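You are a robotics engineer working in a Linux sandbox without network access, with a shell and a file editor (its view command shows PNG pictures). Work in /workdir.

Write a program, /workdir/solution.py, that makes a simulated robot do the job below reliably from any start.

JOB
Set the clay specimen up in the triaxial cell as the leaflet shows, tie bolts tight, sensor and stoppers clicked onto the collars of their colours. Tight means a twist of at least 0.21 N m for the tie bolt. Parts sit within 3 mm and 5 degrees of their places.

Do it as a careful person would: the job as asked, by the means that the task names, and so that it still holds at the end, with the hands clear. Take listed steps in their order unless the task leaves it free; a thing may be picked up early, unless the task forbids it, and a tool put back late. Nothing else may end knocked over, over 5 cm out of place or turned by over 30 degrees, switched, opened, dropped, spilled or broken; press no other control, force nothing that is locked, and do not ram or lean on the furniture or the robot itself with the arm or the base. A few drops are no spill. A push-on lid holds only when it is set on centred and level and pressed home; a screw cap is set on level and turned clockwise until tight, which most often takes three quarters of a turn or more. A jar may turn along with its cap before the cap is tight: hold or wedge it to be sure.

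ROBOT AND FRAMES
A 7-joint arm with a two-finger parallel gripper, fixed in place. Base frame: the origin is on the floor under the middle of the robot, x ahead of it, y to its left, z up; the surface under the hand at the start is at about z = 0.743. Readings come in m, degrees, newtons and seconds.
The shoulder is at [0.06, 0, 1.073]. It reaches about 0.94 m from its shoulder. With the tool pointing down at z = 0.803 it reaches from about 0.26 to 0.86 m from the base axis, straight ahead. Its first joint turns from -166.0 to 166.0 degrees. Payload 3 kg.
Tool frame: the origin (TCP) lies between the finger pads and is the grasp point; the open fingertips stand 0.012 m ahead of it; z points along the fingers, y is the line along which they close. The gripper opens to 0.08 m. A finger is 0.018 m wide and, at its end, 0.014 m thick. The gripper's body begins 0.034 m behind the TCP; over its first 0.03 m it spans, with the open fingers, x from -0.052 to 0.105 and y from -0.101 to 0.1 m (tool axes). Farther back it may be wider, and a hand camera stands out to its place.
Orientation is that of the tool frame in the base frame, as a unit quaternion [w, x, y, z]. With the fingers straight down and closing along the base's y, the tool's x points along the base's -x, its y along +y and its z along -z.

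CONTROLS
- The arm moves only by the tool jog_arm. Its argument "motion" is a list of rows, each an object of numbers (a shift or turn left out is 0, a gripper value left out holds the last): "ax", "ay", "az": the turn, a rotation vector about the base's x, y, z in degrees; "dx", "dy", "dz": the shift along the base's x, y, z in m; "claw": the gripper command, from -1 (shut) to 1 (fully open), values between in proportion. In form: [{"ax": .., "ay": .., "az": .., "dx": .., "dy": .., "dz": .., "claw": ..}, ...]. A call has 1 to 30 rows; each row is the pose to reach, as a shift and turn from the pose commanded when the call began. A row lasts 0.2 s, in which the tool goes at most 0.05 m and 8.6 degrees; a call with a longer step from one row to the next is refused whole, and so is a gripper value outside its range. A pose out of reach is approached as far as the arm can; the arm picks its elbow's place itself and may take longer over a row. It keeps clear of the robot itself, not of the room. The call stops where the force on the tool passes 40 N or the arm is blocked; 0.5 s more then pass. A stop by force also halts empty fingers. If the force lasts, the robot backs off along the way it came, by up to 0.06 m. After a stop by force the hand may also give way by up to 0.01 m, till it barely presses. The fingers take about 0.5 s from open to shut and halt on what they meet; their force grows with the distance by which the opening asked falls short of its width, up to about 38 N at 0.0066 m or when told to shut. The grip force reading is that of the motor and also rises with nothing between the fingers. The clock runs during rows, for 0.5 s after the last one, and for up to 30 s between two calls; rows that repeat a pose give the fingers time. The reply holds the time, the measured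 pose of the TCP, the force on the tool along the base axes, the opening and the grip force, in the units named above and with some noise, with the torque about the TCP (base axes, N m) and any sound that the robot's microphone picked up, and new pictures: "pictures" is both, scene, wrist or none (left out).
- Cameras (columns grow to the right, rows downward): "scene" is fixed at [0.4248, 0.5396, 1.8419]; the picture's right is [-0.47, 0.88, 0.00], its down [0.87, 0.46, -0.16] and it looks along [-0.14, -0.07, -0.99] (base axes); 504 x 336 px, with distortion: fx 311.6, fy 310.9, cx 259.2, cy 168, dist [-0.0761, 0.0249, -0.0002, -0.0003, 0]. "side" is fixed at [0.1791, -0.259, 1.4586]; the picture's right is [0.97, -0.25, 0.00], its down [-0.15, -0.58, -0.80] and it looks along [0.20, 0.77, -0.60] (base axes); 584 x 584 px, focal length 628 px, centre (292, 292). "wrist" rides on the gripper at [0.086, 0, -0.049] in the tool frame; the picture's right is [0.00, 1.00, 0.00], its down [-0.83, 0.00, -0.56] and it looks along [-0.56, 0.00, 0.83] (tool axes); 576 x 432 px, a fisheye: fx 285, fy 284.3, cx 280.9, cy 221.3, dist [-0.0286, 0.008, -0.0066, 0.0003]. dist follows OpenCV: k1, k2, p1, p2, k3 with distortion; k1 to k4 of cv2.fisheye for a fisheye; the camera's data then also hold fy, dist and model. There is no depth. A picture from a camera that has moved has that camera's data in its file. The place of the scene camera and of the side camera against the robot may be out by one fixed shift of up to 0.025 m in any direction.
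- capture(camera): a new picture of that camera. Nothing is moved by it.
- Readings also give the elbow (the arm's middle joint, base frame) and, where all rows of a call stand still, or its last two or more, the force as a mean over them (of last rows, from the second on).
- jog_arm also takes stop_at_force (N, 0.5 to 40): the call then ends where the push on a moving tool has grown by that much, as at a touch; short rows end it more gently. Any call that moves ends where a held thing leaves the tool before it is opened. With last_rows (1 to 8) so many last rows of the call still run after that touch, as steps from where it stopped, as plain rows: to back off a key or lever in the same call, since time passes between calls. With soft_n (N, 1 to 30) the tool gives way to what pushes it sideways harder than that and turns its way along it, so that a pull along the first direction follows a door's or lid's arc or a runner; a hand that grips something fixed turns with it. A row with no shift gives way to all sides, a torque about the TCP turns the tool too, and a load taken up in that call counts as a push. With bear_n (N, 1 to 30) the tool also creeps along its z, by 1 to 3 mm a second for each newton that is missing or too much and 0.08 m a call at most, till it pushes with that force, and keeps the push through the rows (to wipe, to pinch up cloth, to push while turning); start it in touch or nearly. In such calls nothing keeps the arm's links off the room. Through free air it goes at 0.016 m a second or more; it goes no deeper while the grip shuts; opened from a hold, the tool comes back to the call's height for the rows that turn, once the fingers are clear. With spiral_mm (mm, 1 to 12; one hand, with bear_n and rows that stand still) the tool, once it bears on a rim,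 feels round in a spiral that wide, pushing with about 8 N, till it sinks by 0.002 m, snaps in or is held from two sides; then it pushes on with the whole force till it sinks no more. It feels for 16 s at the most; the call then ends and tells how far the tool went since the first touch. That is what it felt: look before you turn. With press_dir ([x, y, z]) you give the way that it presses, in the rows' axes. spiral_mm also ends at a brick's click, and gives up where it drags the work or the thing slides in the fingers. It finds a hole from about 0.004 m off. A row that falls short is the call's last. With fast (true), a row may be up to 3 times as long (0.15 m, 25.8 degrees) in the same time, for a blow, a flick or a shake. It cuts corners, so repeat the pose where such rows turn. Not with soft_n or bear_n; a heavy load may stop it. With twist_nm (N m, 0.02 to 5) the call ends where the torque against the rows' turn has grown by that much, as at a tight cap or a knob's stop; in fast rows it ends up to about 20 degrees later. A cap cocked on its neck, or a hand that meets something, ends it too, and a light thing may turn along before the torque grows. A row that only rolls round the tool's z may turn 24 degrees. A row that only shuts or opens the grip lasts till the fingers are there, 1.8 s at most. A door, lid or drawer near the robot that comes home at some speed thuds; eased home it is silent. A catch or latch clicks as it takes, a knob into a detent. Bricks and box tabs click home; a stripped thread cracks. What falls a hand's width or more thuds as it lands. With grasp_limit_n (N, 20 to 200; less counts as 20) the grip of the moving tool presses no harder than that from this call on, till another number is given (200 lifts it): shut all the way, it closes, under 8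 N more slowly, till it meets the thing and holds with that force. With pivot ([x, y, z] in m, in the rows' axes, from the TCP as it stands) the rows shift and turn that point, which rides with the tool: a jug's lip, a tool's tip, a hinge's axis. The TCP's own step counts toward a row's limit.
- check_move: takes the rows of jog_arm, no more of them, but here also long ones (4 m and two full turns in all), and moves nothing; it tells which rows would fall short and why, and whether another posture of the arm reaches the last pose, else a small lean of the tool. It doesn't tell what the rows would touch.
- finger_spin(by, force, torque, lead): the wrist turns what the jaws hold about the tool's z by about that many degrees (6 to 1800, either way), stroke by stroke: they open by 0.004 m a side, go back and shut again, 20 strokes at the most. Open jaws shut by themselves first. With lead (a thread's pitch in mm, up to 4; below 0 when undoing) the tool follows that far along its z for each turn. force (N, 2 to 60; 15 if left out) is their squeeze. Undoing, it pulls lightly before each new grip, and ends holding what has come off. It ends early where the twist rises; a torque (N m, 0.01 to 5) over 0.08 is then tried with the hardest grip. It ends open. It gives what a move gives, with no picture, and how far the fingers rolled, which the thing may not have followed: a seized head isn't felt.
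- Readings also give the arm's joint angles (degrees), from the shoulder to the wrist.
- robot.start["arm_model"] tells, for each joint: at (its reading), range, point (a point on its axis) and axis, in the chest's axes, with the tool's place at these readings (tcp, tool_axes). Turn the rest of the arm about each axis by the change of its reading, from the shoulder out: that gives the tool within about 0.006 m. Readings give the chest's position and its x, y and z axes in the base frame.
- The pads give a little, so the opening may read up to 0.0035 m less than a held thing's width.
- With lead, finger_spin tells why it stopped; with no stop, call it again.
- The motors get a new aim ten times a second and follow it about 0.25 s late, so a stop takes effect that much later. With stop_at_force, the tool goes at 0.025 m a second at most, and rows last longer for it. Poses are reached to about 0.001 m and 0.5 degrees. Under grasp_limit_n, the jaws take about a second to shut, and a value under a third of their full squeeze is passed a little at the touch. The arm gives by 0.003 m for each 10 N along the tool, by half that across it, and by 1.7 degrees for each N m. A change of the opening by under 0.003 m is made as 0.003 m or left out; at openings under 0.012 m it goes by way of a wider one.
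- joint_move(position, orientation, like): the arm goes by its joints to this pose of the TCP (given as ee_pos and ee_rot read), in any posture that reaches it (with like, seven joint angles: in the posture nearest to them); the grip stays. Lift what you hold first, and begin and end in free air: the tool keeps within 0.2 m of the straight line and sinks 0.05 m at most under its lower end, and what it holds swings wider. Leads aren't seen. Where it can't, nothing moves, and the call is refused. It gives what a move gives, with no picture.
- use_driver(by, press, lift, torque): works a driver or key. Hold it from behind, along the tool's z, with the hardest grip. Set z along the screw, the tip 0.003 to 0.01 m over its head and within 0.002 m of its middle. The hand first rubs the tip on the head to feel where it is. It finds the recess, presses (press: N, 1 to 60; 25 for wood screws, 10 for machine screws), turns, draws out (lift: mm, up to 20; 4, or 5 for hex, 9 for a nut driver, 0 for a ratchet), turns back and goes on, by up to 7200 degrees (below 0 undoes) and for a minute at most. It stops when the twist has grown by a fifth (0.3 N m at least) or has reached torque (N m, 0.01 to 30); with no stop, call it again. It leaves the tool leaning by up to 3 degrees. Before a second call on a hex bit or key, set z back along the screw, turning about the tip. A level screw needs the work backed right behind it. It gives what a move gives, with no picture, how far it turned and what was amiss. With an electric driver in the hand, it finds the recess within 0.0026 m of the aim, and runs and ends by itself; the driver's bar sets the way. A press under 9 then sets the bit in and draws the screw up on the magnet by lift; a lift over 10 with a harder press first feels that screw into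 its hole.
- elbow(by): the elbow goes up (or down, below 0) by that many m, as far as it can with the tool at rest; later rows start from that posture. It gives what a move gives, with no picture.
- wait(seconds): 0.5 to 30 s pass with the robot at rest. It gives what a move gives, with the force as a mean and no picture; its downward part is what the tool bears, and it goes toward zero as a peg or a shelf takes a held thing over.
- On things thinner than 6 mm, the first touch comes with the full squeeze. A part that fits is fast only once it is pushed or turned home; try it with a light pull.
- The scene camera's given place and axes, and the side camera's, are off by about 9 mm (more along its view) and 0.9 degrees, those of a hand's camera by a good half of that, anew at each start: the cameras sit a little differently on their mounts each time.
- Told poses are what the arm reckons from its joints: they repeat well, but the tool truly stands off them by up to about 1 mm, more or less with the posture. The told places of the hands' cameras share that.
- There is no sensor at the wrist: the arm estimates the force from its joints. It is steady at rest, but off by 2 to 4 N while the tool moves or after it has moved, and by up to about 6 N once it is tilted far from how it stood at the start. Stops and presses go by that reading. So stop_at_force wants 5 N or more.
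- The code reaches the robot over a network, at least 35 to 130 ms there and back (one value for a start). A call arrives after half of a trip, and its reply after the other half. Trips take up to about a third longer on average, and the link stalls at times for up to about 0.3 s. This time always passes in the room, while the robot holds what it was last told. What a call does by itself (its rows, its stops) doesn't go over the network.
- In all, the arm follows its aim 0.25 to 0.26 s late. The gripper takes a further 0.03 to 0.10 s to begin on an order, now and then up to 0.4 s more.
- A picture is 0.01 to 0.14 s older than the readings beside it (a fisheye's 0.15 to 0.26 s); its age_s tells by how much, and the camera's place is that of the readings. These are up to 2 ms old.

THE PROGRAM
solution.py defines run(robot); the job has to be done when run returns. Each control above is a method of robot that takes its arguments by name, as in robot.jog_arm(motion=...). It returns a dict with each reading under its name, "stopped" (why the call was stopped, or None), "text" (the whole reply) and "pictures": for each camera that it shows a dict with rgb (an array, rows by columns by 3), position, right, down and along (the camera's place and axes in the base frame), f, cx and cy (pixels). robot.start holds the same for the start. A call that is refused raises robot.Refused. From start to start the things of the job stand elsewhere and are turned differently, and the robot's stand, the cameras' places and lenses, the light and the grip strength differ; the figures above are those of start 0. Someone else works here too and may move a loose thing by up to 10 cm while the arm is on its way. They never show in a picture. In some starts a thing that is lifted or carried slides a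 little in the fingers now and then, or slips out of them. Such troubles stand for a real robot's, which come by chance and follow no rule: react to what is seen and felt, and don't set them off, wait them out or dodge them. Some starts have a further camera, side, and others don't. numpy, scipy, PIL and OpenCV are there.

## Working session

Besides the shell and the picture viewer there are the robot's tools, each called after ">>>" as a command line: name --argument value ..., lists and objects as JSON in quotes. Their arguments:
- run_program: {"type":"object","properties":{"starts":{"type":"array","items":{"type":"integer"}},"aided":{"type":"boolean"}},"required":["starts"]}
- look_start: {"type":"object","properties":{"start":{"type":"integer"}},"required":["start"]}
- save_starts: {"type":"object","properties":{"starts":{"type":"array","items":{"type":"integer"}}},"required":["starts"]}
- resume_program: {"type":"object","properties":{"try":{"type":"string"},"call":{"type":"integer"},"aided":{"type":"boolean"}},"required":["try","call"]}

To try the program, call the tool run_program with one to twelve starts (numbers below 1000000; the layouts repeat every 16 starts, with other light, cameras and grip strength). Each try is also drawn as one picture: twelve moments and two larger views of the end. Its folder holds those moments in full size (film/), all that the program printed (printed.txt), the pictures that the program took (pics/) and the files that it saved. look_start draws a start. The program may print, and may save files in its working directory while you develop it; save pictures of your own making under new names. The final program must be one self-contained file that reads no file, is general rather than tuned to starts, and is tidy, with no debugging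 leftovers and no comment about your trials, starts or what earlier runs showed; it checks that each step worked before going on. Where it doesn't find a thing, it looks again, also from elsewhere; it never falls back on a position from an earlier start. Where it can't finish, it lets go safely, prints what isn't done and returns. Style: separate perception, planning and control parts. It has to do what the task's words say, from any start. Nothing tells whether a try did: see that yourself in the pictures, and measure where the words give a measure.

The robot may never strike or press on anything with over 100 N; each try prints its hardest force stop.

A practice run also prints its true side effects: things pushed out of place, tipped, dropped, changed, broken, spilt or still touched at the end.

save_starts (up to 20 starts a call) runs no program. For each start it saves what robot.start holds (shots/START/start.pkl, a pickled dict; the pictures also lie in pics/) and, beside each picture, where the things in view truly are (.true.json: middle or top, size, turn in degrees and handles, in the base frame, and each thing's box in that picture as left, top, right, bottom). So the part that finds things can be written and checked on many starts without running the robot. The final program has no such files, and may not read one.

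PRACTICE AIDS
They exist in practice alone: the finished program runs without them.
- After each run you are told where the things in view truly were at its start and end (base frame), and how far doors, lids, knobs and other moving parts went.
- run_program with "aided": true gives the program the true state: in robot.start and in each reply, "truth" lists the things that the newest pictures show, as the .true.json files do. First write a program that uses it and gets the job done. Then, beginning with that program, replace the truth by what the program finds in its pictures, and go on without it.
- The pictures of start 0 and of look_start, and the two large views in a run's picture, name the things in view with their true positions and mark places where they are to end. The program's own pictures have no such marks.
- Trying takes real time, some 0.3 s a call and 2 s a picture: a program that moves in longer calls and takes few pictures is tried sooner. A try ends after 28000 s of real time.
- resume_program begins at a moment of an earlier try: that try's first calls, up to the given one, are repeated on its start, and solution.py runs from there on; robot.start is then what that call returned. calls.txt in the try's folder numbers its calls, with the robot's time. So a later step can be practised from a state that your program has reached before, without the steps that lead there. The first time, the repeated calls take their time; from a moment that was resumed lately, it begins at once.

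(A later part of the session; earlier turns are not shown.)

```bash
cd /workdir && cat src/a_base.py src/b_solids.py src/c_parts.py src/c_things.py
```

```text
"""Sets a clay specimen up in a triaxial cell, in the order that the leaflet shows.

Sections: geometry, the parts' shapes, perception, planning, control, the job.
Lengths are in metres and angles in degrees; a pose is a 4 x 4 matrix in the base frame.
"""
import collections
import contextlib
import copy
import functools
import heapq
import itertools
from dataclasses import dataclass, field, replace

import cv2
import numpy as np
from scipy import ndimage
from scipy.spatial.transform import Rotation

MM = 0.001
UP = np.array([0.0, 0.0, 1.0])


class Failure(Exception):
    """A step could not be done."""


# ======================================================================================
# Geometry
# ======================================================================================

def pose(position=(0, 0, 0), rotation=np.eye(3)):
    T = np.eye(4)
    T[:3, :3] = rotation
    T[:3, 3] = position
    return T


def turn(x=0.0, y=0.0, z=0.0):
    """The rotation matrix of a rotation vector."""
    return cv2.Rodrigues(np.radians([float(x), float(y), float(z)]))[0]


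def turn_vector(R):
    return Rotation.from_matrix(R).as_rotvec(degrees=True)


def inverse(T):
    return pose(-T[:3, :3].T @ T[:3, 3], T[:3, :3].T)


def apply(T, points):
    return np.asarray(points, float) @ T[:3, :3].T + T[:3, 3]


def shifted(T, shift):
    return pose(T[:3, 3] + shift, T[:3, :3])


def raised(T, by):
    return shifted(T, by * UP)


def turned_about(T, point, R):
    return pose(point - R @ point, R) @ T


def at_height(T, z):
    return raised(T, z - T[2, 3])


def unit(v):
    return v / (np.linalg.norm(v, axis=-1, keepdims=True) + 1e-12)


def heading(v):
    return float(np.degrees(np.arctan2(v[1], v[0])))


def direction(angle):
    return turn(z=angle)[:, 0]


def wrap(angle, period=360.0):
    return (angle + period / 2) % period - period / 2


def angle_between(a, b):
    return float(np.degrees(np.arctan2(np.linalg.norm(np.cross(a, b)), np.dot(a, b))))


def aligning(a, b):
    """The smallest rotation that takes direction a to direction b."""
    return turn(*(unit(np.cross(a, b)) * angle_between(a, b)))


def tilt(T):
    return angle_between(T[:3, 2], UP)


def is_lying(T):
    return 45 < tilt(T) < 135


def distance(A, B):
    return float(np.linalg.norm(A[:3, 3] - B[:3, 3]))


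def flat_distance(A, B):
    return float(np.linalg.norm(A[:2, 3] - B[:2, 3]))


def between(A, B, share):
    w = turn_vector(B[:3, :3] @ A[:3, :3].T)
    return pose(A[:3, 3] + share * (B[:3, 3] - A[:3, 3]), turn(*(share * w)) @ A[:3, :3])


def hand_rotation(yaw, pitch=0.0):
    """Fingers down and the camera looking toward yaw; pitch swings the fingers that way."""
    return turn(z=yaw) @ turn(y=180.0 - pitch)


# ======================================================================================
# Shapes
# ======================================================================================

class Drum:
    """An upright cylinder or tube in a part's own frame, given in millimetres."""

    def __init__(self, radius, bottom, top, at=(0, 0), bore=0.0, colour=None, edges="bts"):
        self.radius, self.bottom, self.top, self.bore = radius * MM, bottom * MM, top * MM, bore * MM
        self.at = np.array(at, float) * MM
        self.colour = colour
        self.edges = edges  # which edges show: b(ottom), t(op), s(ides), i(nner top)

    def ring(self, radius, z, spacing):
        a = np.linspace(0, 2 * np.pi, max(8, int(2 * np.pi * radius / spacing)), endpoint=False)
        c, s = np.cos(a), np.sin(a)
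        return np.c_[self.at[0] + radius * c, self.at[1] + radius * s, z + 0 * a], np.c_[-s, c, 0 * a]

    def outline(self, eye, spacing):
        """Runs of edge points with their tangents, as seen from the eye."""
        rings = {"b": (self.radius, self.bottom), "t": (self.radius, self.top), "i": (self.bore, self.top)}
        runs = [self.ring(*rings[edge], spacing) for edge in self.edges if edge in rings]
        toward = eye[:2] - self.at
        if "s" in self.edges and np.linalg.norm(toward) > 1.05 * self.radius:
            half = np.arccos(self.radius / np.linalg.norm(toward))
            for a in np.arctan2(toward[1], toward[0]) + np.array([-half, half]):
                foot = self.at + self.radius * np.array([np.cos(a), np.sin(a)])
                runs.append(line_run(np.r_[foot, self.bottom], np.r_[foot, self.top], spacing))
        return runs

    def hides(self, points, eye, grow):
        ray, offset = eye - points, points[:, :2] - self.at
        a = (ray[:, :2] ** 2).sum(1) + 1e-14
        b = (ray[:, :2] * offset).sum(1)
        square = b * b - a * ((offset ** 2).sum(1) - (self.radius + grow) ** 2)
        root = np.sqrt(np.maximum(square, 0))
        ends = (np.array([[self.bottom - grow], [self.top + grow]]) - points[:, 2]) / (ray[:, 2] + 1e-12)
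        enter = np.maximum(np.maximum((-b - root) / a, ends.min(0)), 0)
        leave = np.minimum(np.minimum((-b + root) / a, ends.max(0)), 1)
        return (square > 0) & (enter < leave)

    def gap_to(self, points):
        r = np.linalg.norm(points[:, :2] - self.at, axis=1)
        across = np.maximum(r - self.radius, self.bore - r if self.bore else -1)
        along = np.maximum(points[:, 2] - self.top, self.bottom - points[:, 2])
        return outside_distance(np.c_[across, along])

    def skin(self, spacing):
        """Points on the surface."""
        count = max(1, int(np.ceil((self.top - self.bottom) / spacing)))
        rings = [(self.radius, z) for z in np.linspace(self.bottom, self.top, count + 1)]
        rings += itertools.product(np.arange(self.radius - spacing, self.bore, -spacing), (self.bottom, self.top))
        return np.vstack([self.ring(r, z, spacing)[0] for r, z in rings])

    def core(self):
        """Points well inside, which show the solid's colour from any side."""
        r = (self.radius + self.bore) / 2
        heights = self.bottom + np.array([0.3, 0.7]) * (self.top - self.bottom)
        return np.vstack([self.ring(r, z, 1.0)[0] for z in heights])


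class Sphere(Drum):
    """A polished ball that rests on its frame's origin."""

    def __init__(self, radius):
        super().__init__(radius, 0, 2 * radius, colour="glint")

    def core(self):
        """Points near the top, where the lamps are mirrored."""
        return self.ring(0.25 * self.radius, 1.45 * self.radius, 1.0)[0]

    def outline(self, eye, spacing):
        points, tangents = self.ring(self.radius, 0.0, spacing)
        R = aligning(UP, eye - self.radius * UP)
        return [(points @ R.T + self.radius * UP, tangents @ R.T)]

    def hides(self, points, eye, grow):
        ray, offset = unit(eye - points), self.radius * UP - points
        nearest = np.maximum((ray * offset).sum(1), 0)[:, None] * ray
        return np.linalg.norm(offset - nearest, axis=1) < 0.98 * self.radius + grow


class Block:
    """A box in a part's own frame, given in millimetres."""

    def __init__(self, low, high, colour=None, edges="t"):
        self.low, self.high = np.array(low, float) * MM, np.array(high, float) * MM
        self.colour = colour
        self.edges = edges  # which edges show: b(ottom), t(op)

    def outline(self, eye, spacing):
        (x0, y0, z0), (x1, y1, z1) = self.low, self.high
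        runs = []
        for edge in self.edges:
            z = z1 if edge == "t" else z0
            corners = np.array([[x0, y0, z], [x1, y0, z], [x1, y1, z], [x0, y1, z]])
            runs += [line_run(corners[i - 1], corners[i], spacing) for i in range(4)]
        return runs

    def hides(self, points, eye, grow):
        ends = (np.array([[self.low - grow], [self.high + grow]]) - points) / (eye - points + 1e-12)
        return np.maximum(ends.min(0).max(1), 0) < np.minimum(ends.max(0).min(1), 1)

    def gap_to(self, points):
        return outside_distance(np.maximum(points - self.high, self.low - points))

    def skin(self, spacing):
        counts = np.ceil((self.high - self.low) / spacing).astype(int) + 1
        points = grid(*map(np.linspace, self.low, self.high, counts))
        return points[self.gap_to(points) > -1e-9]

    def core(self):
        return self.low + grid([0.1, 0.3, 0.7, 0.9], [0.25, 0.75], [0.9]) * (self.high - self.low)


class Easel(Block):
    """A box whose front leans back, so that its top edge stands at y = back."""

    def __init__(self, low, high, back):
        super().__init__(low, high)
        self.back = back * MM
        self.front = unit(np.array([0, self.low[2] - self.high[2], self.back - self.low[1]]))

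    def outline(self, eye, spacing):
        (x0, y0, z0), (x1, _, z1) = self.low, self.high
        corners = np.array([[x0, y0, z0], [x1, y0, z0], [x1, self.back, z1], [x0, self.back, z1]])
        return [line_run(corners[i - 1], corners[i], spacing) for i in range(4)]

    def hides(self, points, eye, grow):
        before, eye_before = (points - self.low) @ self.front, (eye - self.low) @ self.front
        through = points + (before / (before - eye_before + 1e-12))[:, None] * (eye - points)
        return (before * np.sign(eye_before) < -MM) & (super().gap_to(through) < grow)

    def gap_to(self, points):
        return np.maximum(super().gap_to(points), (points - self.low) @ self.front)


class Lines:
    """Straight edges without a body: each path is a list of corners in millimetres."""

    colour = None

    def __init__(self, *paths):
        self.paths = [np.array(path, float) * MM for path in paths]

    def outline(self, eye, spacing):
        return [line_run(a, b, spacing) for path in self.paths for a, b in zip(path, path[1:])]

    def hides(self, points, eye, grow):
        return np.zeros(len(points), bool)


def grid(*axes):
    return np.stack(np.meshgrid(*axes, indexing="ij"), -1).reshape(-1, len(axes))


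def line_run(start, end, spacing):
    count = max(1, int(np.linalg.norm(end - start) / spacing))
    shares = (np.arange(count)[:, None] + 0.5) / count
    return start + shares * (end - start), np.tile(unit(end - start), (count, 1))


def outside_distance(excess):
    return np.linalg.norm(np.maximum(excess, 0), axis=1) + np.minimum(excess.max(1), 0)


class Shape:
    """A rigid thing made of drums and blocks."""

    def __init__(self, *solids, fused=(), clear=False):
        self.solids = solids + tuple(fused)
        self.fused = fused  # solids cast in one piece, with no edges between their tops
        self.clear = clear  # what lies behind it shows through

    def outline(self, eye, spacing):
        """The edge points that the eye sees, and their tangents."""
        runs = [run for solid in self.solids for run in solid.outline(eye, spacing)]
        points, tangents = (np.vstack(column) for column in zip(*runs))
        seen = self.clear | ~self.hides(points, eye, -0.1 * MM)
        for solid in self.fused:
            seen &= (solid.gap_to(points - 0.2 * MM * UP) > -0.1 * MM) | (solid.gap_to(points) > 0.1 * MM)
        return points[seen], tangents[seen]

    def hides(self, points, eye, grow):
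        return np.any([solid.hides(points, eye, grow) for solid in self.solids], axis=0)

    def gap_to(self, points):
        return np.min([solid.gap_to(points) for solid in self.solids], axis=0)

    def skin(self, spacing):
        return np.vstack([solid.skin(spacing) for solid in self.solids])

    def points(self):
        return self.skin(10 * MM)

    def middle(self):
        return (self.points.min(0) + self.points.max(0)) / 2

    def radius(self):
        return np.linalg.norm(self.points - self.middle, axis=1).max()


# The cell base's frame: origin on the bench under the pedestal, y away from the collars.
LUG_ANGLES = (90, 210, 330)
LUGS = [62 * direction(angle)[:2] for angle in LUG_ANGLES]
COLLARS = [(-50, -101.9), (0, -101.9), (50, -101.9)]

BASE = Shape(
    Block((-79, -124, 0), (79, 81.7, 11)),
    Drum(44.2, 30.3, 33.3, edges="bt"),
    Drum(19, 33.3, 44, edges="t"),
    Block((-69.3, -117.4, 11), (69.3, -86.2, 29), colour="brass"),
    *[Drum(13, 29, 30.3, at, edges="t") for at in COLLARS],
    *[Drum(4.2, 30.3, 46, at, edges="") for at in COLLARS],
    fused=[Drum(54.8, 11, 30, bore=45, colour="blue", edges="ts")]
    + [Drum(12.3, 11, 30, at, edges="ts") for at in LUGS])
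DISC = Shape(Drum(18.8, 0.2, 6))
SPECIMEN = Shape(Drum(18.9, 0.2, 75.8, colour="clay"))
PLATEN = Shape(Drum(18.7, 0.2, 15.8, colour="brass"))
WALL = Shape(Drum(50, 0, 130, bore=44.8, edges="btsi"), clear=True)
HEAD = Shape(
    Drum(16.8, 15.5, 41.8, bore=8.3, edges="ts"),
    fused=[Drum(54.8, 4, 15.2, bore=20, colour="blue")]
    + [Drum(12.3, 4, 15.2, at, bore=6, colour="blue") for at in LUGS])
BOLT = Shape(
    Drum(3.7, 1, 152.6, edges="s"),
    Drum(8.5, 152.6, 160.3, edges="b"),
    Drum(14, 160.3, 174.6, colour="black", edges="bs"),
    Drum(13.3, 174.6, 175.2, edges="t"))
PISTON = Shape(Drum(6, 0, 75.5, edges="bs"), Drum(11.9, 75.5, 89, bore=4.8, edges="btsi"))
BALL = Shape(Sphere(7.9))
DIMPLE = Shape(Drum(4.8, 0, 1.6, edges="t"))  # what the ball rests in, in the ball's frame


def plug(length, colour):
    """A stopper or the sensor: a steel socket, mouth down, under a coloured cap."""
    return Shape(Drum(9.9, 0.2, 15.7, edges="bs"), Drum(10.9, 15.7, length - 2, colour=colour, edges="bs"),
                 Drum(9.1, length - 2, length - 0.2, edges="t"))


# The holder's frame: origin on the bench under its board, y toward the bolts.
HOLDER_DISCS = [(-85.5, -28.5, 22), (-10.5, -28.5, 22)]
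HOLDER_BOLTS = [(-60.5, 34.5, 10), (-0.5, 34.5, 10), (59.5, 34.5, 10)]
HOLDER_BALL = (60, -28.5, 24.5)
HOLDER_PLACES = {DISC: HOLDER_DISCS, BOLT: HOLDER_BOLTS, BALL: [HOLDER_BALL]}
HOLDER = Shape(
    Block((-135, -60, 0), (135, 60, 10)),
    Block((-121, 14, 10), (83.5, 54, 45.3)),
    Drum(5.7, 44, 45.5, (-106, 34), edges="t"),
    Drum(8.5, 10, 27, HOLDER_BALL[:2], edges="s"),
    *[Drum(10, 10, 21.5, place[:2], edges="") for place in HOLDER_DISCS])

# The leaflet's frame: origin on the bench under the middle of its lower edge, y toward its back.
LEAFLET = Shape(Easel((-210, 0, 5), (210, 193, 264), back=149))


def fingers(gap):
    """The two fingers in the tool frame."""
    half = gap / MM / 2
    steps = [((-9, 0, -7), (9, 15, 12)), ((-10, 6, -18), (10, 23, -7)), ((-10.5, 7, -34), (10.5, 27, -18))]
    return [Block((x0, y, z0), (x1, y + y1 - y0, z1))
            for (x0, y0, z0), (x1, y1, z1) in steps for y in (half + y0, -half - y1)]


PALM = [Block((-22, -102, -60), (22, 102, -34)), Block((-30, -104, -108), (30, 104, -60))]
WRIST = [
    Block((-52, -30, -110), (-22, 30, -45.5)),
    Block((22, -22, -110), (97, 22, -43)),
    Block((97, -22, -105), (116, 22, -58)),
    Block((-28, -100, -155), (28, 100, -108)),
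    Drum(48, -290, -100)]
OPEN_PADS = Shape(Lines(*[np.array(path) * (1, side, 1) + (0, 0.3, 0) for side in (1, -1) for path in (
    [(8.8, 41, 10.2), (8.8, 49.2, 10.2), (8.8, 49.5, -4.85)],
    [(8.8, 41, -4.85), (8.8, 48.5, -4.85), (-8.8, 48.5, -4.85), (-8.8, 41, -4.85)])]))


@dataclass(eq=False)
class Thing:
    """Something on the bench. Its pose is None while it is not known."""

    name: str
    shape: Shape
    pose: np.ndarray = field(default=None, init=False)
    last_seen: np.ndarray = field(default=None, init=False)  # its pose before it was lost
    carrier: object = field(default=None, init=False)  # the thing that it sits in, if not the bench
    sure = 0.4  # the least match score at which it counts as seen


@dataclass(eq=False)
class Part(Thing):
    """A part of the cell, and how it is handled. Sizes in millimetres, along its own axis."""

    length: float
    width: float  # between the fingers
    hold: float  # where the fingers take it
    seat: tuple  # its place in the cell base's frame
    rise: float = 12  # how far over its seat it is free
    lip: float = 5  # a touch higher over its seat than this means that it has landed on an edge
    depth: float = 3  # how far ahead of the TCP the held point lies
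    rim: float = 0  # how far from the axis it is held
    squeeze: float = 200  # N
    turns: tuple = tuple(range(0, 360, 15))  # the turns about the axis at which it fits
    reversible: bool = False
    rolls: bool = False  # it may lie on its side
    waists: tuple = ()  # other places to take it when it lies, as (where, width), the best balanced first
    sure: float = 0.4
    seated: bool = field(default=False, init=False)


LUG_TO_LUG = 132 * MM  # how far over its seat a tie bolt has its tip in the head's lug
THREAD = 7.4 * MM  # how far it is screwed in from its seat
THREAD_PITCH = 1.25  # mm


def cell_parts():
    """The parts by their kind, in the leaflet's order."""
    def disc(name, height):
        return Part(name, DISC, 6.3, 38, 3.2, (0, 0, height), depth=9.6, reversible=True)

    def push_fit(name, length, colour, hold):
        return Part(name, plug(length, colour), length, 22, hold, None, rise=22, rolls=True, sure=0.35)

    return {
        "stack": [
            disc("lower porous disc", 44),
            Part("clay specimen", SPECIMEN, 76, 38, 60, (0, 0, 50.3), squeeze=20, reversible=True, rolls=True,
                 waists=((38, 38),)),
            disc("upper porous disc", 126.3),
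            Part("top platen", PLATEN, 16, 38, 9, (0, 0, 132.6), depth=6, reversible=True)],
        "wall": [Part("cell wall", WALL, 130, 5, 118, (0, 0, 30), rise=132, lip=2.2, rim=47.4, reversible=True,
                      rolls=True, sure=0.23)],
        "head": [Part("cell head", HEAD, 42, 34, 31, (0, 0, 156), lip=2.6, turns=(0, 120, 240))],
        "bolts": [Part(f"tie bolt {number}", BOLT, 176, 28, 168.5, (*lug, 26), rise=154, lip=2.6, depth=6, rolls=True,
                       waists=((115, 7.4), (135, 7.4), (90, 7.4), (65, 7.4)), sure=0.38)
                  for number, lug in enumerate(LUGS, 1)],
        "piston": [Part("loading piston", PISTON, 89, 24, 82, (0, 0, 148.6), rise=57, lip=47.2, rolls=True,
                        waists=((56, 12), (36, 12)), sure=0.35)],
        "ball": [Part("steel ball", BALL, 16, 16, 8, (0, 0, 236), depth=8, sure=0.33)],
        "plugs": [push_fit("blue stopper", 38, "blue", 27), push_fit("pressure sensor", 52, "black", 34),
                  push_fit("red stopper", 38, "red", 27)],
    }
```

```bash
cd /workdir && cat src/g_plan.py | head -270
```

```text
# ======================================================================================
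# Planning
# ======================================================================================

FREE = 25 * MM  # the clearance at which the hand counts as in free air
TIGHT = 14 * MM
AMPLE = 40 * MM
PLAY = 12 * MM  # how much wider than a part the fingers are on their way to and from it
MOST_LEAN = 60.0  # of the hand
PITCHES = (0, 10, -10, 20, -20, 30, -30, 40, -48, -52)  # of the hand at a grasp
JOINT_MARGIN = 6.0
MAST = (-0.17, 0.18)  # the pole on the robot's own stand
LEAST_BEND = 30.0  # of the elbow: the arm is at full stretch just under this


class Kinematics:
    """The arm's joints, from the robot's own description. Postures come in rows of seven."""

    def __init__(self, start):
        model = start["arm_model"]
        chest = pose(start["chest position"], np.array(start["chest axes"]).T)
        self.zero = np.array(model["at"], float)
        self.low, self.high = np.array(model["range"], float).T
        self.low[3] = max(self.low[3], LEAST_BEND)
        self.middle = (self.low + self.high) / 2
        self.points = apply(chest, model["point"])
        self.axes = unit(np.array(model["axis"]) @ chest[:3, :3].T)
        self.crosses = np.cross(np.eye(3), self.axes[:, None])
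        tool_axes = Rotation.from_matrix(np.array(model["tool_axes"]).T).as_matrix()
        self.tool = chest @ pose(model["tcp"], tool_axes)
        self.shoulder = self.points[0]

    def forward(self, postures):
        """The tool's rotation and place, and a point on each joint's axis with that axis."""
        R, p = np.tile(np.eye(3), (len(postures), 1, 1)), 0.0
        points, axes = np.empty((2, len(postures), 7, 3))
        for i, K in enumerate(self.crosses):
            points[:, i], axes[:, i] = R @ self.points[i] + p, R @ self.axes[i]
            change = np.radians(postures[:, i] - self.zero[i])[:, None, None]
            R = R @ (np.eye(3) + np.sin(change) * K + (1 - np.cos(change)) * (K @ K))
            p = points[:, i] - R @ self.points[i]
        return R @ self.tool[:3, :3], R @ self.tool[:3, 3] + p, points, axes

    def tool_pose(self, joints):
        R, p, _, _ = self.forward(joints[None])
        return pose(p[0], R[0])

    def links(self, joints):
        """The middles and radii of balls that cover the wrist and the forearm."""
        _, _, (points,), (axes,) = self.forward(joints[None])
        shares = grid([0, 0.15, 0.3, 0.45, 0.6, 0.8, 1], [-1, 0, 1])
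        sideways = 0.072 * shares[:, 1:] * (1 - shares[:, :1]) * axes[5]
        return points[5] + shares[:, :1] * (points[3] - points[5]) + sideways, 0.062 + 0.05 * shares[:, 0]

    def bearing(self, point):
        return heading(np.asarray(point)[:2] - self.shoulder[:2])

    def margin(self, postures):
        return np.minimum(postures - self.low, self.high - postures).min(-1)

    def mast_gap(self, postures):
        points = self.forward(postures)[2]
        elbow = np.stack([points[:, 2], points[:, 3], (points[:, 3] + points[:, 4]) / 2], axis=1)
        return np.linalg.norm(elbow[..., :2] - MAST, axis=2).min(1)

    def solve(self, goal, seeds):
        """The postures near the seeds that reach the goal, clear of the joints' ends and the mast."""
        postures = np.array(seeds, float)
        for _ in range(25):
            R, p, points, axes = self.forward(postures)
            twist = 0.5 * np.cross(R, goal[:3, :3], axis=-2).sum(-1)
            error = np.c_[goal[:3, 3] - p, 0.3 * twist]
            there = np.linalg.norm(error, axis=1) < 3e-4
            if there.all():
                break
            J = np.concatenate([np.cross(axes, p[:, None] - points), 0.3 * axes], axis=2)
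            step = np.degrees(J @ np.linalg.solve(J.swapaxes(1, 2) @ J + 1e-4 * np.eye(6), error[..., None]))[..., 0]
            step *= 25.0 / np.maximum(np.abs(step).max(1, keepdims=True), 25.0)
            postures = self.middle + wrap(postures + step - self.middle)
        return postures[there & (self.mast_gap(postures) > 0.17) & (self.margin(postures) > JOINT_MARGIN)]

    def follow(self, goal, joints):
        """The posture that the arm comes to on a short way from these joints, or None."""
        return next(iter(self.solve(goal, [joints])), None)

    def strain(self, joints):
        return abs(joints[2]) / 40 + abs(joints[4]) / 120 + max(0.0, 25 - self.margin(joints)) / 10

    def postures(self, goal):
        """The postures that reach the goal, the easiest first."""
        bearing = self.bearing(apply(goal, (0, 0, -0.2)))
        roll = bearing - heading(goal[:3, 1]) + 90
        seeds = [(bearing - 0.6 * swing, 35, swing, 100, twist, 45, roll - twist)
                 for swing in (0, 35, -35) for twist in (0, 70, -70, 135, -135)]
        return sorted((joints for joints in self.solve(goal, seeds) if abs(joints[2]) < 75), key=self.strain)


@functools.cache
def finger_skin(gap):
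    return Shape(*fingers(gap)).skin(5 * MM)


class Room:
    """The things to keep clear of, for one gap of the fingers and perhaps a load in them."""

    BODY = Shape(*PALM, *WRIST).skin(12 * MM)

    def __init__(self, arm, floor, things, gap, load=None):
        self.arm, self.floor = arm, floor
        self.things = [(shape, inverse(T), apply(T, shape.middle)) for shape, T in things]
        self.tips = finger_skin(round(gap, 3))
        self.loaded = load is not None
        self.load = load if self.loaded else self.tips

    def gap(self, points, radii=0.0):
        radii = np.broadcast_to(radii, len(points))
        least = min(AMPLE, (points[:, 2] - radii).min() - self.floor)
        for shape, back, middle in self.things:
            near = np.linalg.norm(points - middle, axis=1) - radii < shape.radius + max(least, 0)
            if near.any():
                least = min(least, (shape.gap_to(apply(back, points[near])) - radii[near]).min())
        return float(least)

    def finger_clearance(self, tool):
        return self.gap(apply(tool, self.tips))

    def body_clearance(self, tool, joints=None):
        body = self.gap(apply(tool, self.BODY))
        return body if joints is None else min(body, self.gap(*self.arm.links(joints)))

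    def clearances(self, tool, joints):
        return np.array([self.body_clearance(tool, joints), self.finger_clearance(tool),
                         self.gap(apply(tool, self.load))])


@dataclass
class Stance:
    """A pose of the tool with the posture for it."""

    tool: np.ndarray
    joints: np.ndarray
    cost: float = 0.0  # how awkward it is


@dataclass
class Grasp:
    """How the hand is held to take a part: across it, at one side of its rim, or by its ends."""

    yaw: float
    pitch: float
    hold: float  # mm along the part's axis
    side: int = 0
    by_ends: bool = False
    shift: tuple = (0, 0, 0)  # mm: toward the yaw, sideways and up
    roll: float = 0.0  # a lean to the side
    skew: float = 0.0  # a turn against the part, which is then pinched between the edges of the pads
    cost: float = 0.0

    def rotation(self, T):
        """The hand's rotation for a part at T; it is set square to one that does not stand upright."""
        R = hand_rotation(self.yaw, self.pitch)
        along = T[:3, 2] * (T[:3, 2] @ R[:, 1]) * (tilt(T) > 8)
        square = aligning(R[:, 1], along if self.by_ends else R[:, 1] - along) @ R
        return turn(z=self.skew) @ square @ turn(x=self.roll)

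    def slant(self, T):
        """How far the hand will lean when it holds the part upright."""
        return angle_between(self.rotation(T)[:, 2], -T[:3, 2])


class Planner:
    """Chooses grasps, viewpoints and the ways between them. It moves nothing."""

    def __init__(self, start, scene):
        self.arm, self.scene = Kinematics(start), scene
        self.variety = 0  # grows with each setback, so that a step is not tried the same way again
        self.dice = np.random.default_rng(0)

    def whim(self):
        return self.variety * self.dice.random()

    def room(self, gap, without=None, grip=None):
        """The room round the hand; with a grip, the part left out is the load."""
        load = None if grip is None else apply(grip, without.shape.points)
        return Room(self.arm, self.scene.floor, self.scene.known(without), gap, load)

    def inward(self, tool):
        return -direction(self.arm.bearing(tool[:3, 3]))

    # ---- ways

    def way_out(self, stance, room):
        """The stance in free air at the end of a straight way from this one, or None."""
        first = room.clearances(stance.tool, stance.joints)
        if first.min() >= FREE:
            return stance
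        back, inward = -stance.tool[:3, 2], self.inward(stance.tool)
        ways = [UP, back, UP + 0.5 * inward, UP + 2 * inward]
        ways += [UP + slope * direction(angle) for slope in (0.6, 0.2, 2) for angle in range(0, 360, 45)]
        for longest, way in itertools.product((0.065, 0.3) if room.loaded else (0.3,), unit(np.array(ways))):
            joints = stance.joints
            for length in np.arange(0.01, longest, 0.01):
                tool = shifted(stance.tool, length * way)
                joints = self.arm.follow(tool, joints)
                if joints is None:
                    break
                gaps = room.clearances(tool, joints)
                if (gaps < np.minimum(first, 5 * MM) - 0.7 * MM).any():
                    break
                if gaps.min() >= FREE:
                    return Stance(tool, joints)
        return None

    def stopovers(self, stance):
        """The stance's posture, and postures over it: straight up, drawn in, or raised by the shoulder."""
        stops = [stance.joints]
        for height in self.scene.bench + np.array([0.08, 0.12, 0.16, 0.2, 0.28, 0.36, 0.44, 0.52]):
            if height > stance.tool[2, 3]:
                tools = [shifted(at_height(stance.tool, height), pull * self.inward(stance.tool))
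                         for pull in (0.0, 0.06, 0.12, 0.2)]
                stops += [joints for tool in tools for joints in self.arm.solve(tool, [stance.joints])][:3]
        return stops + [stance.joints - by * np.array([0, 1, 0, 0.2, 0, 0, 0]) for by in (12, 24, 36)]

    def leg(self, start, end):
        """The postures from one to another, a short swing apart. A load keeps to the straight line, over the bench."""
        postures = np.linspace(start, end, int(np.abs(end - start)[:6].max() / (30 if self.scene.held else 40)) + 2)
        turns, places = self.arm.forward(postures)[:2]
        if self.scene.held:
            for i, place in enumerate(np.linspace(places[0], places[-1], len(places))):
                postures[i] = next(iter(self.arm.solve(pose(place, turns[i]), [postures[i]])), postures[i])
        return postures

    def leg_clearance(self, leg, room):
        """The least clearance on a leg; its first and last steps may be a little tighter."""
        postures = np.vstack([np.linspace(a, b, int(np.abs(b - a).max() / 2) + 3) for a, b in zip(leg, leg[1:])])
        off_mast = self.arm.mast_gap(postures)
        if off_mast.min() < min(off_mast[0], 0.17) - 0.03 or self.arm.margin(leg[-1]) < 0:
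            return 0.0
        least = AMPLE
        for step in sorted(range(len(postures)), key=lambda step: step % 8):
            gap = room.clearances(self.arm.tool_pose(postures[step]), postures[step]).min()
            least = min(least, gap / (0.7 if min(step, len(postures) - 1 - step) < 4 else 1))
            if least < TIGHT:
                break
        return least

    def hazard(self, places, steps):
        """How badly a load may fare if it falls on a way: from a height, off the bench, or behind the cell."""
        points = np.linspace(places[:-1], places[1:], 9).reshape(-1, 3)
        behind = ramp(apply(inverse(self.scene.base.pose), points)[:, 1], -0.02, 0.05) * self.scene.held.rolls
        return np.average(3 * points[:, 2] + 0.3 * self.scene.brink(points) ** 2 + 0.8 * behind,
                          weights=np.tile(steps + 1e-6, 9))

    def route(self, start, end, room):
        """The postures to swing through between two stances in free air."""
        def length(way):
            turns, places = self.arm.forward(np.array(way))[:2]
            steps = np.linalg.norm(np.diff(places, axis=0), axis=1)
            leans = sum(map(angle_between, turns[:-1, :, 2], turns[1:, :, 2]))
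            return steps.sum() + leans / 100 + (self.hazard(places, steps) if room.loaded else 0.0)

        @functools.cache
        def clearance(a, b):
            return self.leg_clearance(self.leg(np.array(a), np.array(b)), room)

        ways = sorted(([start.joints, up, down, end.joints]
                       for up, down in itertools.product(self.stopovers(start), self.stopovers(end))), key=length)
        for wanted, way in itertools.product((FREE, TIGHT), ways):
            legs = [(a, b) for a, b in zip(way, way[1:]) if a is not b]
            if all(clearance(tuple(a), tuple(b)) >= wanted for a, b in legs[-1:] + legs[:-1]):
```

```bash
cd /workdir && cat src/g_plan.py | tail -n +271; cat src/h_arm.py
```

```text
                return [joints for a, b in legs for joints in self.leg(a, b)[1:]]
        raise Failure("there is no clear way for the hand")

    # ---- viewpoints

    def viewpoint(self, point, yaw, pitch, away, room, hidden_by=()):
        """A stance in free air from which the camera sees the point, as near the wish as can be."""
        changes = itertools.product(range(-180, 180, 15), (0, 10, 20, 30, -10), (0, 0.04, 0.08, 0.15), (0, 12, 24))
        scales = np.array([30, 10, 0.05, 12])
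        changes = sorted(changes, key=lambda change: (np.abs(change) / scales).sum() + self.whim())
        for more_yaw, more_pitch, farther, aside in changes[:900]:
            R = hand_rotation(yaw + more_yaw, pitch + more_pitch)
            sight = R @ self.scene.mount[:3, :3] @ turn(x=aside)[:, 2]
            eye = point - (away + farther) * sight
            tool = pose(eye - R @ self.scene.mount[:3, 3], R)
            if room.clearances(tool, None).min() < FREE or is_hidden(point[None], eye, hidden_by)[0]:
                continue
            for joints in self.arm.postures(tool)[:1]:
                if self.arm.strain(joints) < 2.5 and room.body_clearance(tool, joints) >= FREE:
                    return Stance(tool, joints)
        return None

    # ---- grasps

    def cramp(self, tool, room, rise):
        """A cost for how tight the hand's place is, there and on its way up; infinite if it hits."""
        tools = [raised(tool, height) for height in np.linspace(0, rise, int(rise / 0.04) + 2)]
        tips = min(room.finger_clearance(T) for T in tools)
        body = min(room.body_clearance(T) for T in tools) if tips > 0.5 * MM else 0
        return np.inf if body < 1.5 * MM else 20 * MM / body + 1.5 * MM / tips

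    def stance(self, tool, empty, loaded, rise):
        """A stance at the tool pose that the hand can reach and leave both empty and loaded."""
        for joints in self.arm.postures(tool)[:4]:
            above = self.arm.follow(raised(tool, rise), joints)
            if (above is not None and empty.gap(*self.arm.links(joints)) > 8 * MM
                    and self.way_out(Stance(tool, joints), empty)
                    and self.way_out(Stance(raised(tool, rise), above), loaded)):
                return Stance(tool, joints)
        return None

    def best_stances(self, options, part, rise):
        """Of (cost, tool, part's pose), the stances that work, cheapest first, each with its number.

        With no rise, the part is not carried.
        """
        queue = [(option[0] + self.whim(), number, 0) for number, option in enumerate(options)]
        heapq.heapify(queue)
        others = self.scene.known(part)
        room = functools.partial(Room, self.arm, self.scene.floor)
        while queue:
            cost, number, stage = heapq.heappop(queue)
            _, tool, T = options[number]
            grip = inverse(tool) @ T
            if stage == 0:
                upright = angle_between(tool[:3, 2], -UP) < MOST_LEAN
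                cost += self.cramp(tool, room(others, span(part, grip) + PLAY), rise) if upright else np.inf
            elif stage == 1:
                cost += min(map(self.arm.strain, self.arm.postures(tool)), default=np.inf)
            else:
                empty = room(others + [(part.shape, T)], span(part, grip) + PLAY)
                loaded = room(others, span(part, grip), apply(grip, part.shape.points)) if rise else empty
                stance = empty.clearances(tool, None).min() > 0.5 * MM and self.stance(tool, empty, loaded, rise)
                if stance:
                    yield Stance(tool, stance.joints, cost), number
                continue
            if np.isfinite(cost):
                heapq.heappush(queue, (cost, number, stage + 1))

    def grasp_pose(self, part, grasp):
        R = grasp.rotation(part.pose)
        offset = R @ (0, grasp.side * part.rim, -part.depth) + turn(z=grasp.yaw) @ grasp.shift
        return self.off_bench(pose(apply(part.pose, grasp.hold * MM * UP) + offset * MM, R))

    def off_bench(self, tool):
        """The tool's pose, raised if need be till the fingertips clear the bench."""
        return raised(tool, max(0.0, self.scene.bench + 1.5 * MM - apply(tool, finger_skin(0))[:, 2].min()))

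    def takings(self, part, grasps, lift):
        """Stances for taking the part, the best first, each with its grasp."""
        bearing = self.arm.bearing(part.pose[:3, 3])
        options = [(grasp.cost + abs(wrap(grasp.yaw - bearing)) / 360, self.grasp_pose(part, grasp), part.pose)
                   for grasp in grasps]
        return ((stance, grasps[number]) for stance, number in self.best_stances(options, part, lift))

    def settings(self, part, grip, places, rise):
        """Stances for setting the held part at the places, the best first, each with its place."""
        options = [(0.0, tool, tool @ grip) for tool in (self.off_bench(place @ inverse(grip)) for place in places)]
        return ((stance, places[number]) for stance, number in self.best_stances(options, part, rise))

    def seating(self, part, grip):
        return next(self.settings(part, grip, self.scene.seats(part), part.rise * MM), None)

    def taking_for_seat(self, part):
        """A stance and a grasp with which the part can also be set on its seat, or None."""
        tried = set()
        for stance, grasp in self.takings(part, raising_grasps(part), self.scene.lift(part, part.carrier)):
            likeness = grasp.pitch, grasp.side, round(grasp.yaw) % (360 / len(part.turns)), round(grasp.cost)
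            if likeness not in tried and self.seating(part, inverse(stance.tool) @ part.pose):
                return stance, grasp
            tried.add(likeness)
        return None

    def taking(self, part):
        """A stance and a grasp that suit the part's seat, or else for putting it down elsewhere; or None."""
        plan = self.taking_for_seat(part)
        if not plan and part.reversible and is_lying(part.pose):
            part.pose = flipped(part, part.pose)
            plan = self.taking_for_seat(part)
        return plan or self.taking_aside(part, plain_grasps)

    def taking_aside(self, part, grasps):
        return next(self.takings(part, grasps(part), self.scene.lift(part, part.carrier)), None)

    def screwing(self, bolt):
        """A stance for turning a tie bolt. The hand leans a little only where it does not reach otherwise."""
        for pitch in (0, 2, 4, 6, 9):
            for stance, _ in self.takings(bolt, [Grasp(yaw, pitch, bolt.hold) for yaw in range(0, 360, 15)], 0.0):
                return stance
        raise Failure(f"the hand has no room at the {bolt.name}")

    # ---- making room

    def will_be_hemmed_in(self, part):
        """Whether the growing cell will leave the hand no room at the part."""
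        with self.scene.at_turn_of(part):
            return flat_distance(part.pose, self.scene.base.pose) < 0.2 and not self.taking(part)

    def hems_in(self, other, part):
        with self.scene.supposing({other: raised(other.pose, -1.0)}):
            return bool(self.taking(part))

    def next_pick(self, part):
        """What to take at a part's turn, as (part, stance, grasp): itself, or one that has to make room."""
        part = ([part] + self.scene.on_top_of(part))[-1]
        plan = self.taking(part)
        loose = [other for other in self.scene.parts if other.carrier is None and other is not part]
        for other in sorted(loose, key=lambda other: distance(other.pose, part.pose)):
            if self.will_be_hemmed_in(other) if plan else self.hems_in(other, part):
                aside = self.taking_aside(other, plain_grasps)
                if aside:
                    return other, *aside
        plan = plan or self.taking_aside(part, slight_grasps)
        if plan is None:
            raise Failure(f"the hand has no room at the {part.name}")
        return part, *plan

    def free_spots(self, part):
        """Spots on the bench, the roomiest and handiest first."""
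        scene = self.scene
        low, high = scene.worktop()
        spots = apply(scene.base.pose, grid(np.arange(low[0], high[0], 0.02), np.arange(low[1], high[1], 0.02), [0]))
        off_cell = np.linalg.norm(spots - scene.base.pose[:3, 3], axis=1) - 0.12
        room = np.minimum(scene.gaps(spots + 8 * MM * UP), off_cell)
        costs = (0.4 / np.maximum(room - part.shape.radius / 2, MM) + 2 * scene.brink(spots)
                 + np.abs(np.linalg.norm((spots - self.arm.shoulder)[:, :2], axis=1) - 0.55) / 0.1
                 + np.linalg.norm(spots - part.last_seen[:3, 3], axis=1) / 0.3)
        chosen = []
        for spot in spots[np.argsort(costs + [self.whim() for _ in costs])]:
            if all(np.linalg.norm(spot - other) > 0.05 for other in chosen):
                chosen.append(spot)
        return chosen[:10]

    def cost_of_place(self, part, place):
        """How awkward a part will be to take from there; infinite if it hems in one that comes before it."""
        scene = self.scene
        with scene.supposing({part: place}):
            with scene.at_turn_of(part):
                plan = self.taking_for_seat(part)
            sooner = [other for other in scene.before(part)
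                      if not other.seated and flat_distance(other.pose, place) < 0.45]
            return plan[0].cost if plan and (part.length < 60 or all(map(self.taking, sooner))) else np.inf

    def nesting(self, part, grip):
        """A stance and a place in the holder for the held part, or None."""
        places = [nest @ pose(rotation=turn(z=yaw)) for nest in self.scene.nests(part) for yaw in part.turns]
        return next(self.settings(part, grip, places, self.scene.lift(part, self.scene.holder)), None)

    def is_free(self, part, place):
        """Whether a part would rest there clear of all else, with its foot well on the bench."""
        return (self.scene.gaps(apply(place, part.shape.points)).min() > 10 * MM
                and self.scene.brink(place[:3, 3]) < 1.3)

    def parking(self, part, grip):
        """A stance and a free place on the bench for the held part, or None. It is stood up if it can be."""
        plans = []
        for lying, spot in itertools.product((False, True)[part.shape is BOLT:], self.free_spots(part)):
            places = [shifted(rest, spot) for rest in parked_poses(part, grip, lying)]
            settings = self.settings(part, grip, [place for place in places if self.is_free(part, place)], LOW_LIFT)
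            plans += [(stance.cost + self.cost_of_place(part, place), stance, place)
                      for stance, place in itertools.islice(settings, 12 if lying else 1)]
            if any(np.isfinite(plan[0]) for plan in plans):
                break
        return min(plans, key=lambda plan: plan[0])[1:] if plans else None


def parked_poses(part, grip, lying):
    """The poses over a place in which a held part may be let go. One held upside down or on edge tips the last bit."""
    if not lying:
        return [pose(rotation=turn(z=yaw)) for yaw in range(0, 360, 30)]
    rest = rests(part, True)[0] @ pose(rotation=turn(z=-heading(grip[2])))
    tip = 21 * (grip[2, 2] > 0.55) if part.rolls else 35
    rest = turned_about(rest, apply(rest, bulk(part).middle), turn(y=tip))
    return [pose(rotation=turn(z=yaw)) @ rest for yaw in range(0, 360, 20)]


def plain_grasps(part):
    """The grasps for moving a part: from above if it lies, or else as nearly along its axis as can be."""
    T, sides = part.pose, (1, -1) if part.rim else (0,)
    if not is_lying(T):
        yaws = (tilt(T) > 8) * heading(T[:3, 2]) + np.arange(0, 360, 15)
        pitches, most = (PITCHES, 45) if tilt(T) < 90 else ((20, 30, 40, -48, -52), 180)  # if on its cap, to lay it down
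        return by_slant([Grasp(yaw, pitch, part.hold, side)
                         for yaw, pitch, side in itertools.product(yaws, pitches, sides)], T, most)
    yaw, holds = heading(T[:3, 2]), [waist[0] for waist in part.waists] + [part.hold]
    grasps = [Grasp(yaw + angle, pitch, hold, side, cost=abs(pitch) / 10 + holds.index(hold))
              for angle, pitch, hold, side in itertools.product((0, 180), PITCHES, holds, sides)]
    return grasps + [Grasp(yaw + angle, pitch, part.length / 2, by_ends=True, cost=abs(pitch) / 10 + 1)
                     for angle, pitch in itertools.product((90, 270), PITCHES) if part.rolls and part.length < 60]


def by_slant(grasps, T, most):
    slants = [grasp.slant(T) for grasp in grasps]
    return [replace(grasp, cost=slant / 10) for grasp, slant in zip(grasps, slants) if slant < most]


def raising_grasps(part):
    """The grasps for standing a part up: a lying one is taken aslant, and the hand then leans the other way."""
    return by_slant([grasp for grasp in plain_grasps(part) if grasp.hold == part.hold], part.pose, 45)


def slight_grasps(part):
    """The grasps for a part that lies close beside something: with the edges of the pads, leaning, or askew."""
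    shifts = np.vstack([grid([0, 4, -4, 7, -7], [0, 4, -4], [0]), grid([0, 4, -4], [0], [3.5, 6.5])])
    grasps = []
    for grasp in plain_grasps(part):
        skews = (0, 20, -20, 40, -40) if is_lying(part.pose) and abs(grasp.pitch) < 25 and not grasp.by_ends else (0,)
        grasps += [replace(grasp, shift=shift, cost=grasp.cost + np.abs(shift).sum() / 3)
                   for shift in shifts if part.depth + shift[2] < 10]
        grasps += [replace(grasp, roll=roll, skew=skew, cost=grasp.cost + (abs(roll) + abs(skew)) / 8)
                   for roll, skew in itertools.product((0, 11, -11), skews)]
    return grasps


def sidesteps(tool):
    """The shifts at which to try a part that lands on an edge. Most lie along the camera's line of sight."""
    steps = (1.7, 0), (3.4, 0), (1.7, 60), (1.7, 120), (5.1, 0), (3, 30), (3, 90), (3, 150)
    return [np.zeros(3)] + [far * MM * direction(heading(tool[:3, 1]) + angle + side)
                            for far, angle in steps for side in (90, -90)]


# ======================================================================================
# Control
# ======================================================================================

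WIDE_OPEN = 0.08
ROW_TIME = 0.2
MOST_ROWS = 30


class Arm:
    """The robot's controls, with its latest readings."""

    def __init__(self, robot):
        self.robot = robot
        self.reply = robot.start

    @property
    def tool(self):
        w, x, y, z = self.reply["ee_rot"]
        return pose(self.reply["ee_pos"], Rotation.from_quat([x, y, z, w]).as_matrix())

    @property
    def stance(self):
        return Stance(self.tool, np.array(self.reply["joint angles"], float))

    @property
    def gap(self):
        return self.reply["finger_gap"]

    @property
    def stopped(self):
        return self.reply["stopped"]

    @property
    def push(self):
        """How hard the tool presses down."""
        return self.reply["ft_force"][2]

    @property
    def give(self):
        """How far that push has bent the arm."""
        return max(self.push, 0.0) * 0.25 * MM

    @property
    def heard_click(self):
        return any(sound in (self.reply.get("heard") or "") for sound in ("snap", "click"))

    def call(self, control, **arguments):
        try:
            self.reply = getattr(self.robot, control)(**arguments)
        except self.robot.Refused as refusal:
            raise Failure(f"{control} was refused: {refusal}") from refusal

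    def line(self, goal, speed=0.12, **options):
        """Goes straight to a pose; tells whether it got there without a stop."""
        way = np.r_[goal[:3, 3] - self.tool[:3, 3], turn_vector(goal[:3, :3] @ self.tool[:3, :3].T)]
        count = 1 + int(max(np.linalg.norm(way[:3]) / (speed * ROW_TIME), np.linalg.norm(way[3:]) / 6))
        for done in range(0, count, MOST_ROWS):
            rows = [dict(zip(("dx", "dy", "dz", "ax", "ay", "az"), (way * (row + 1) / count).tolist()))
                    for row in range(min(MOST_ROWS, count - done))]
            self.call("jog_arm", motion=rows, **options)
            if self.stopped:
                return False
        return True

    def swing(self, tool, joints):
        x, y, z, w = Rotation.from_matrix(tool[:3, :3]).as_quat().tolist()
        self.call("joint_move", position=tool[:3, 3].tolist(), orientation=[w, x, y, z], like=joints.tolist())
        return not self.stopped

    def set_gap(self, gap):
        self.call("jog_arm", motion=[{"claw": float(np.clip(2 * gap / WIDE_OPEN - 1, -1, 1))}] * 4)

    def shut(self, force):
        self.call("jog_arm", motion=[{"claw": -1.0}] * 4, grasp_limit_n=force)

    def screw(self, torque, squeeze):
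        """Turns what lies between the fingers clockwise; tells whether it came to the torque."""
        self.call("finger_spin", by=1800, force=squeeze, torque=torque, lead=THREAD_PITCH)
        return "torque asked" in (self.stopped or "")

    def picture(self, camera="wrist"):
        self.call("jog_arm", motion=[{"dz": 0.0}] * 2, pictures=camera)
        return self.reply["pictures"][camera]
```

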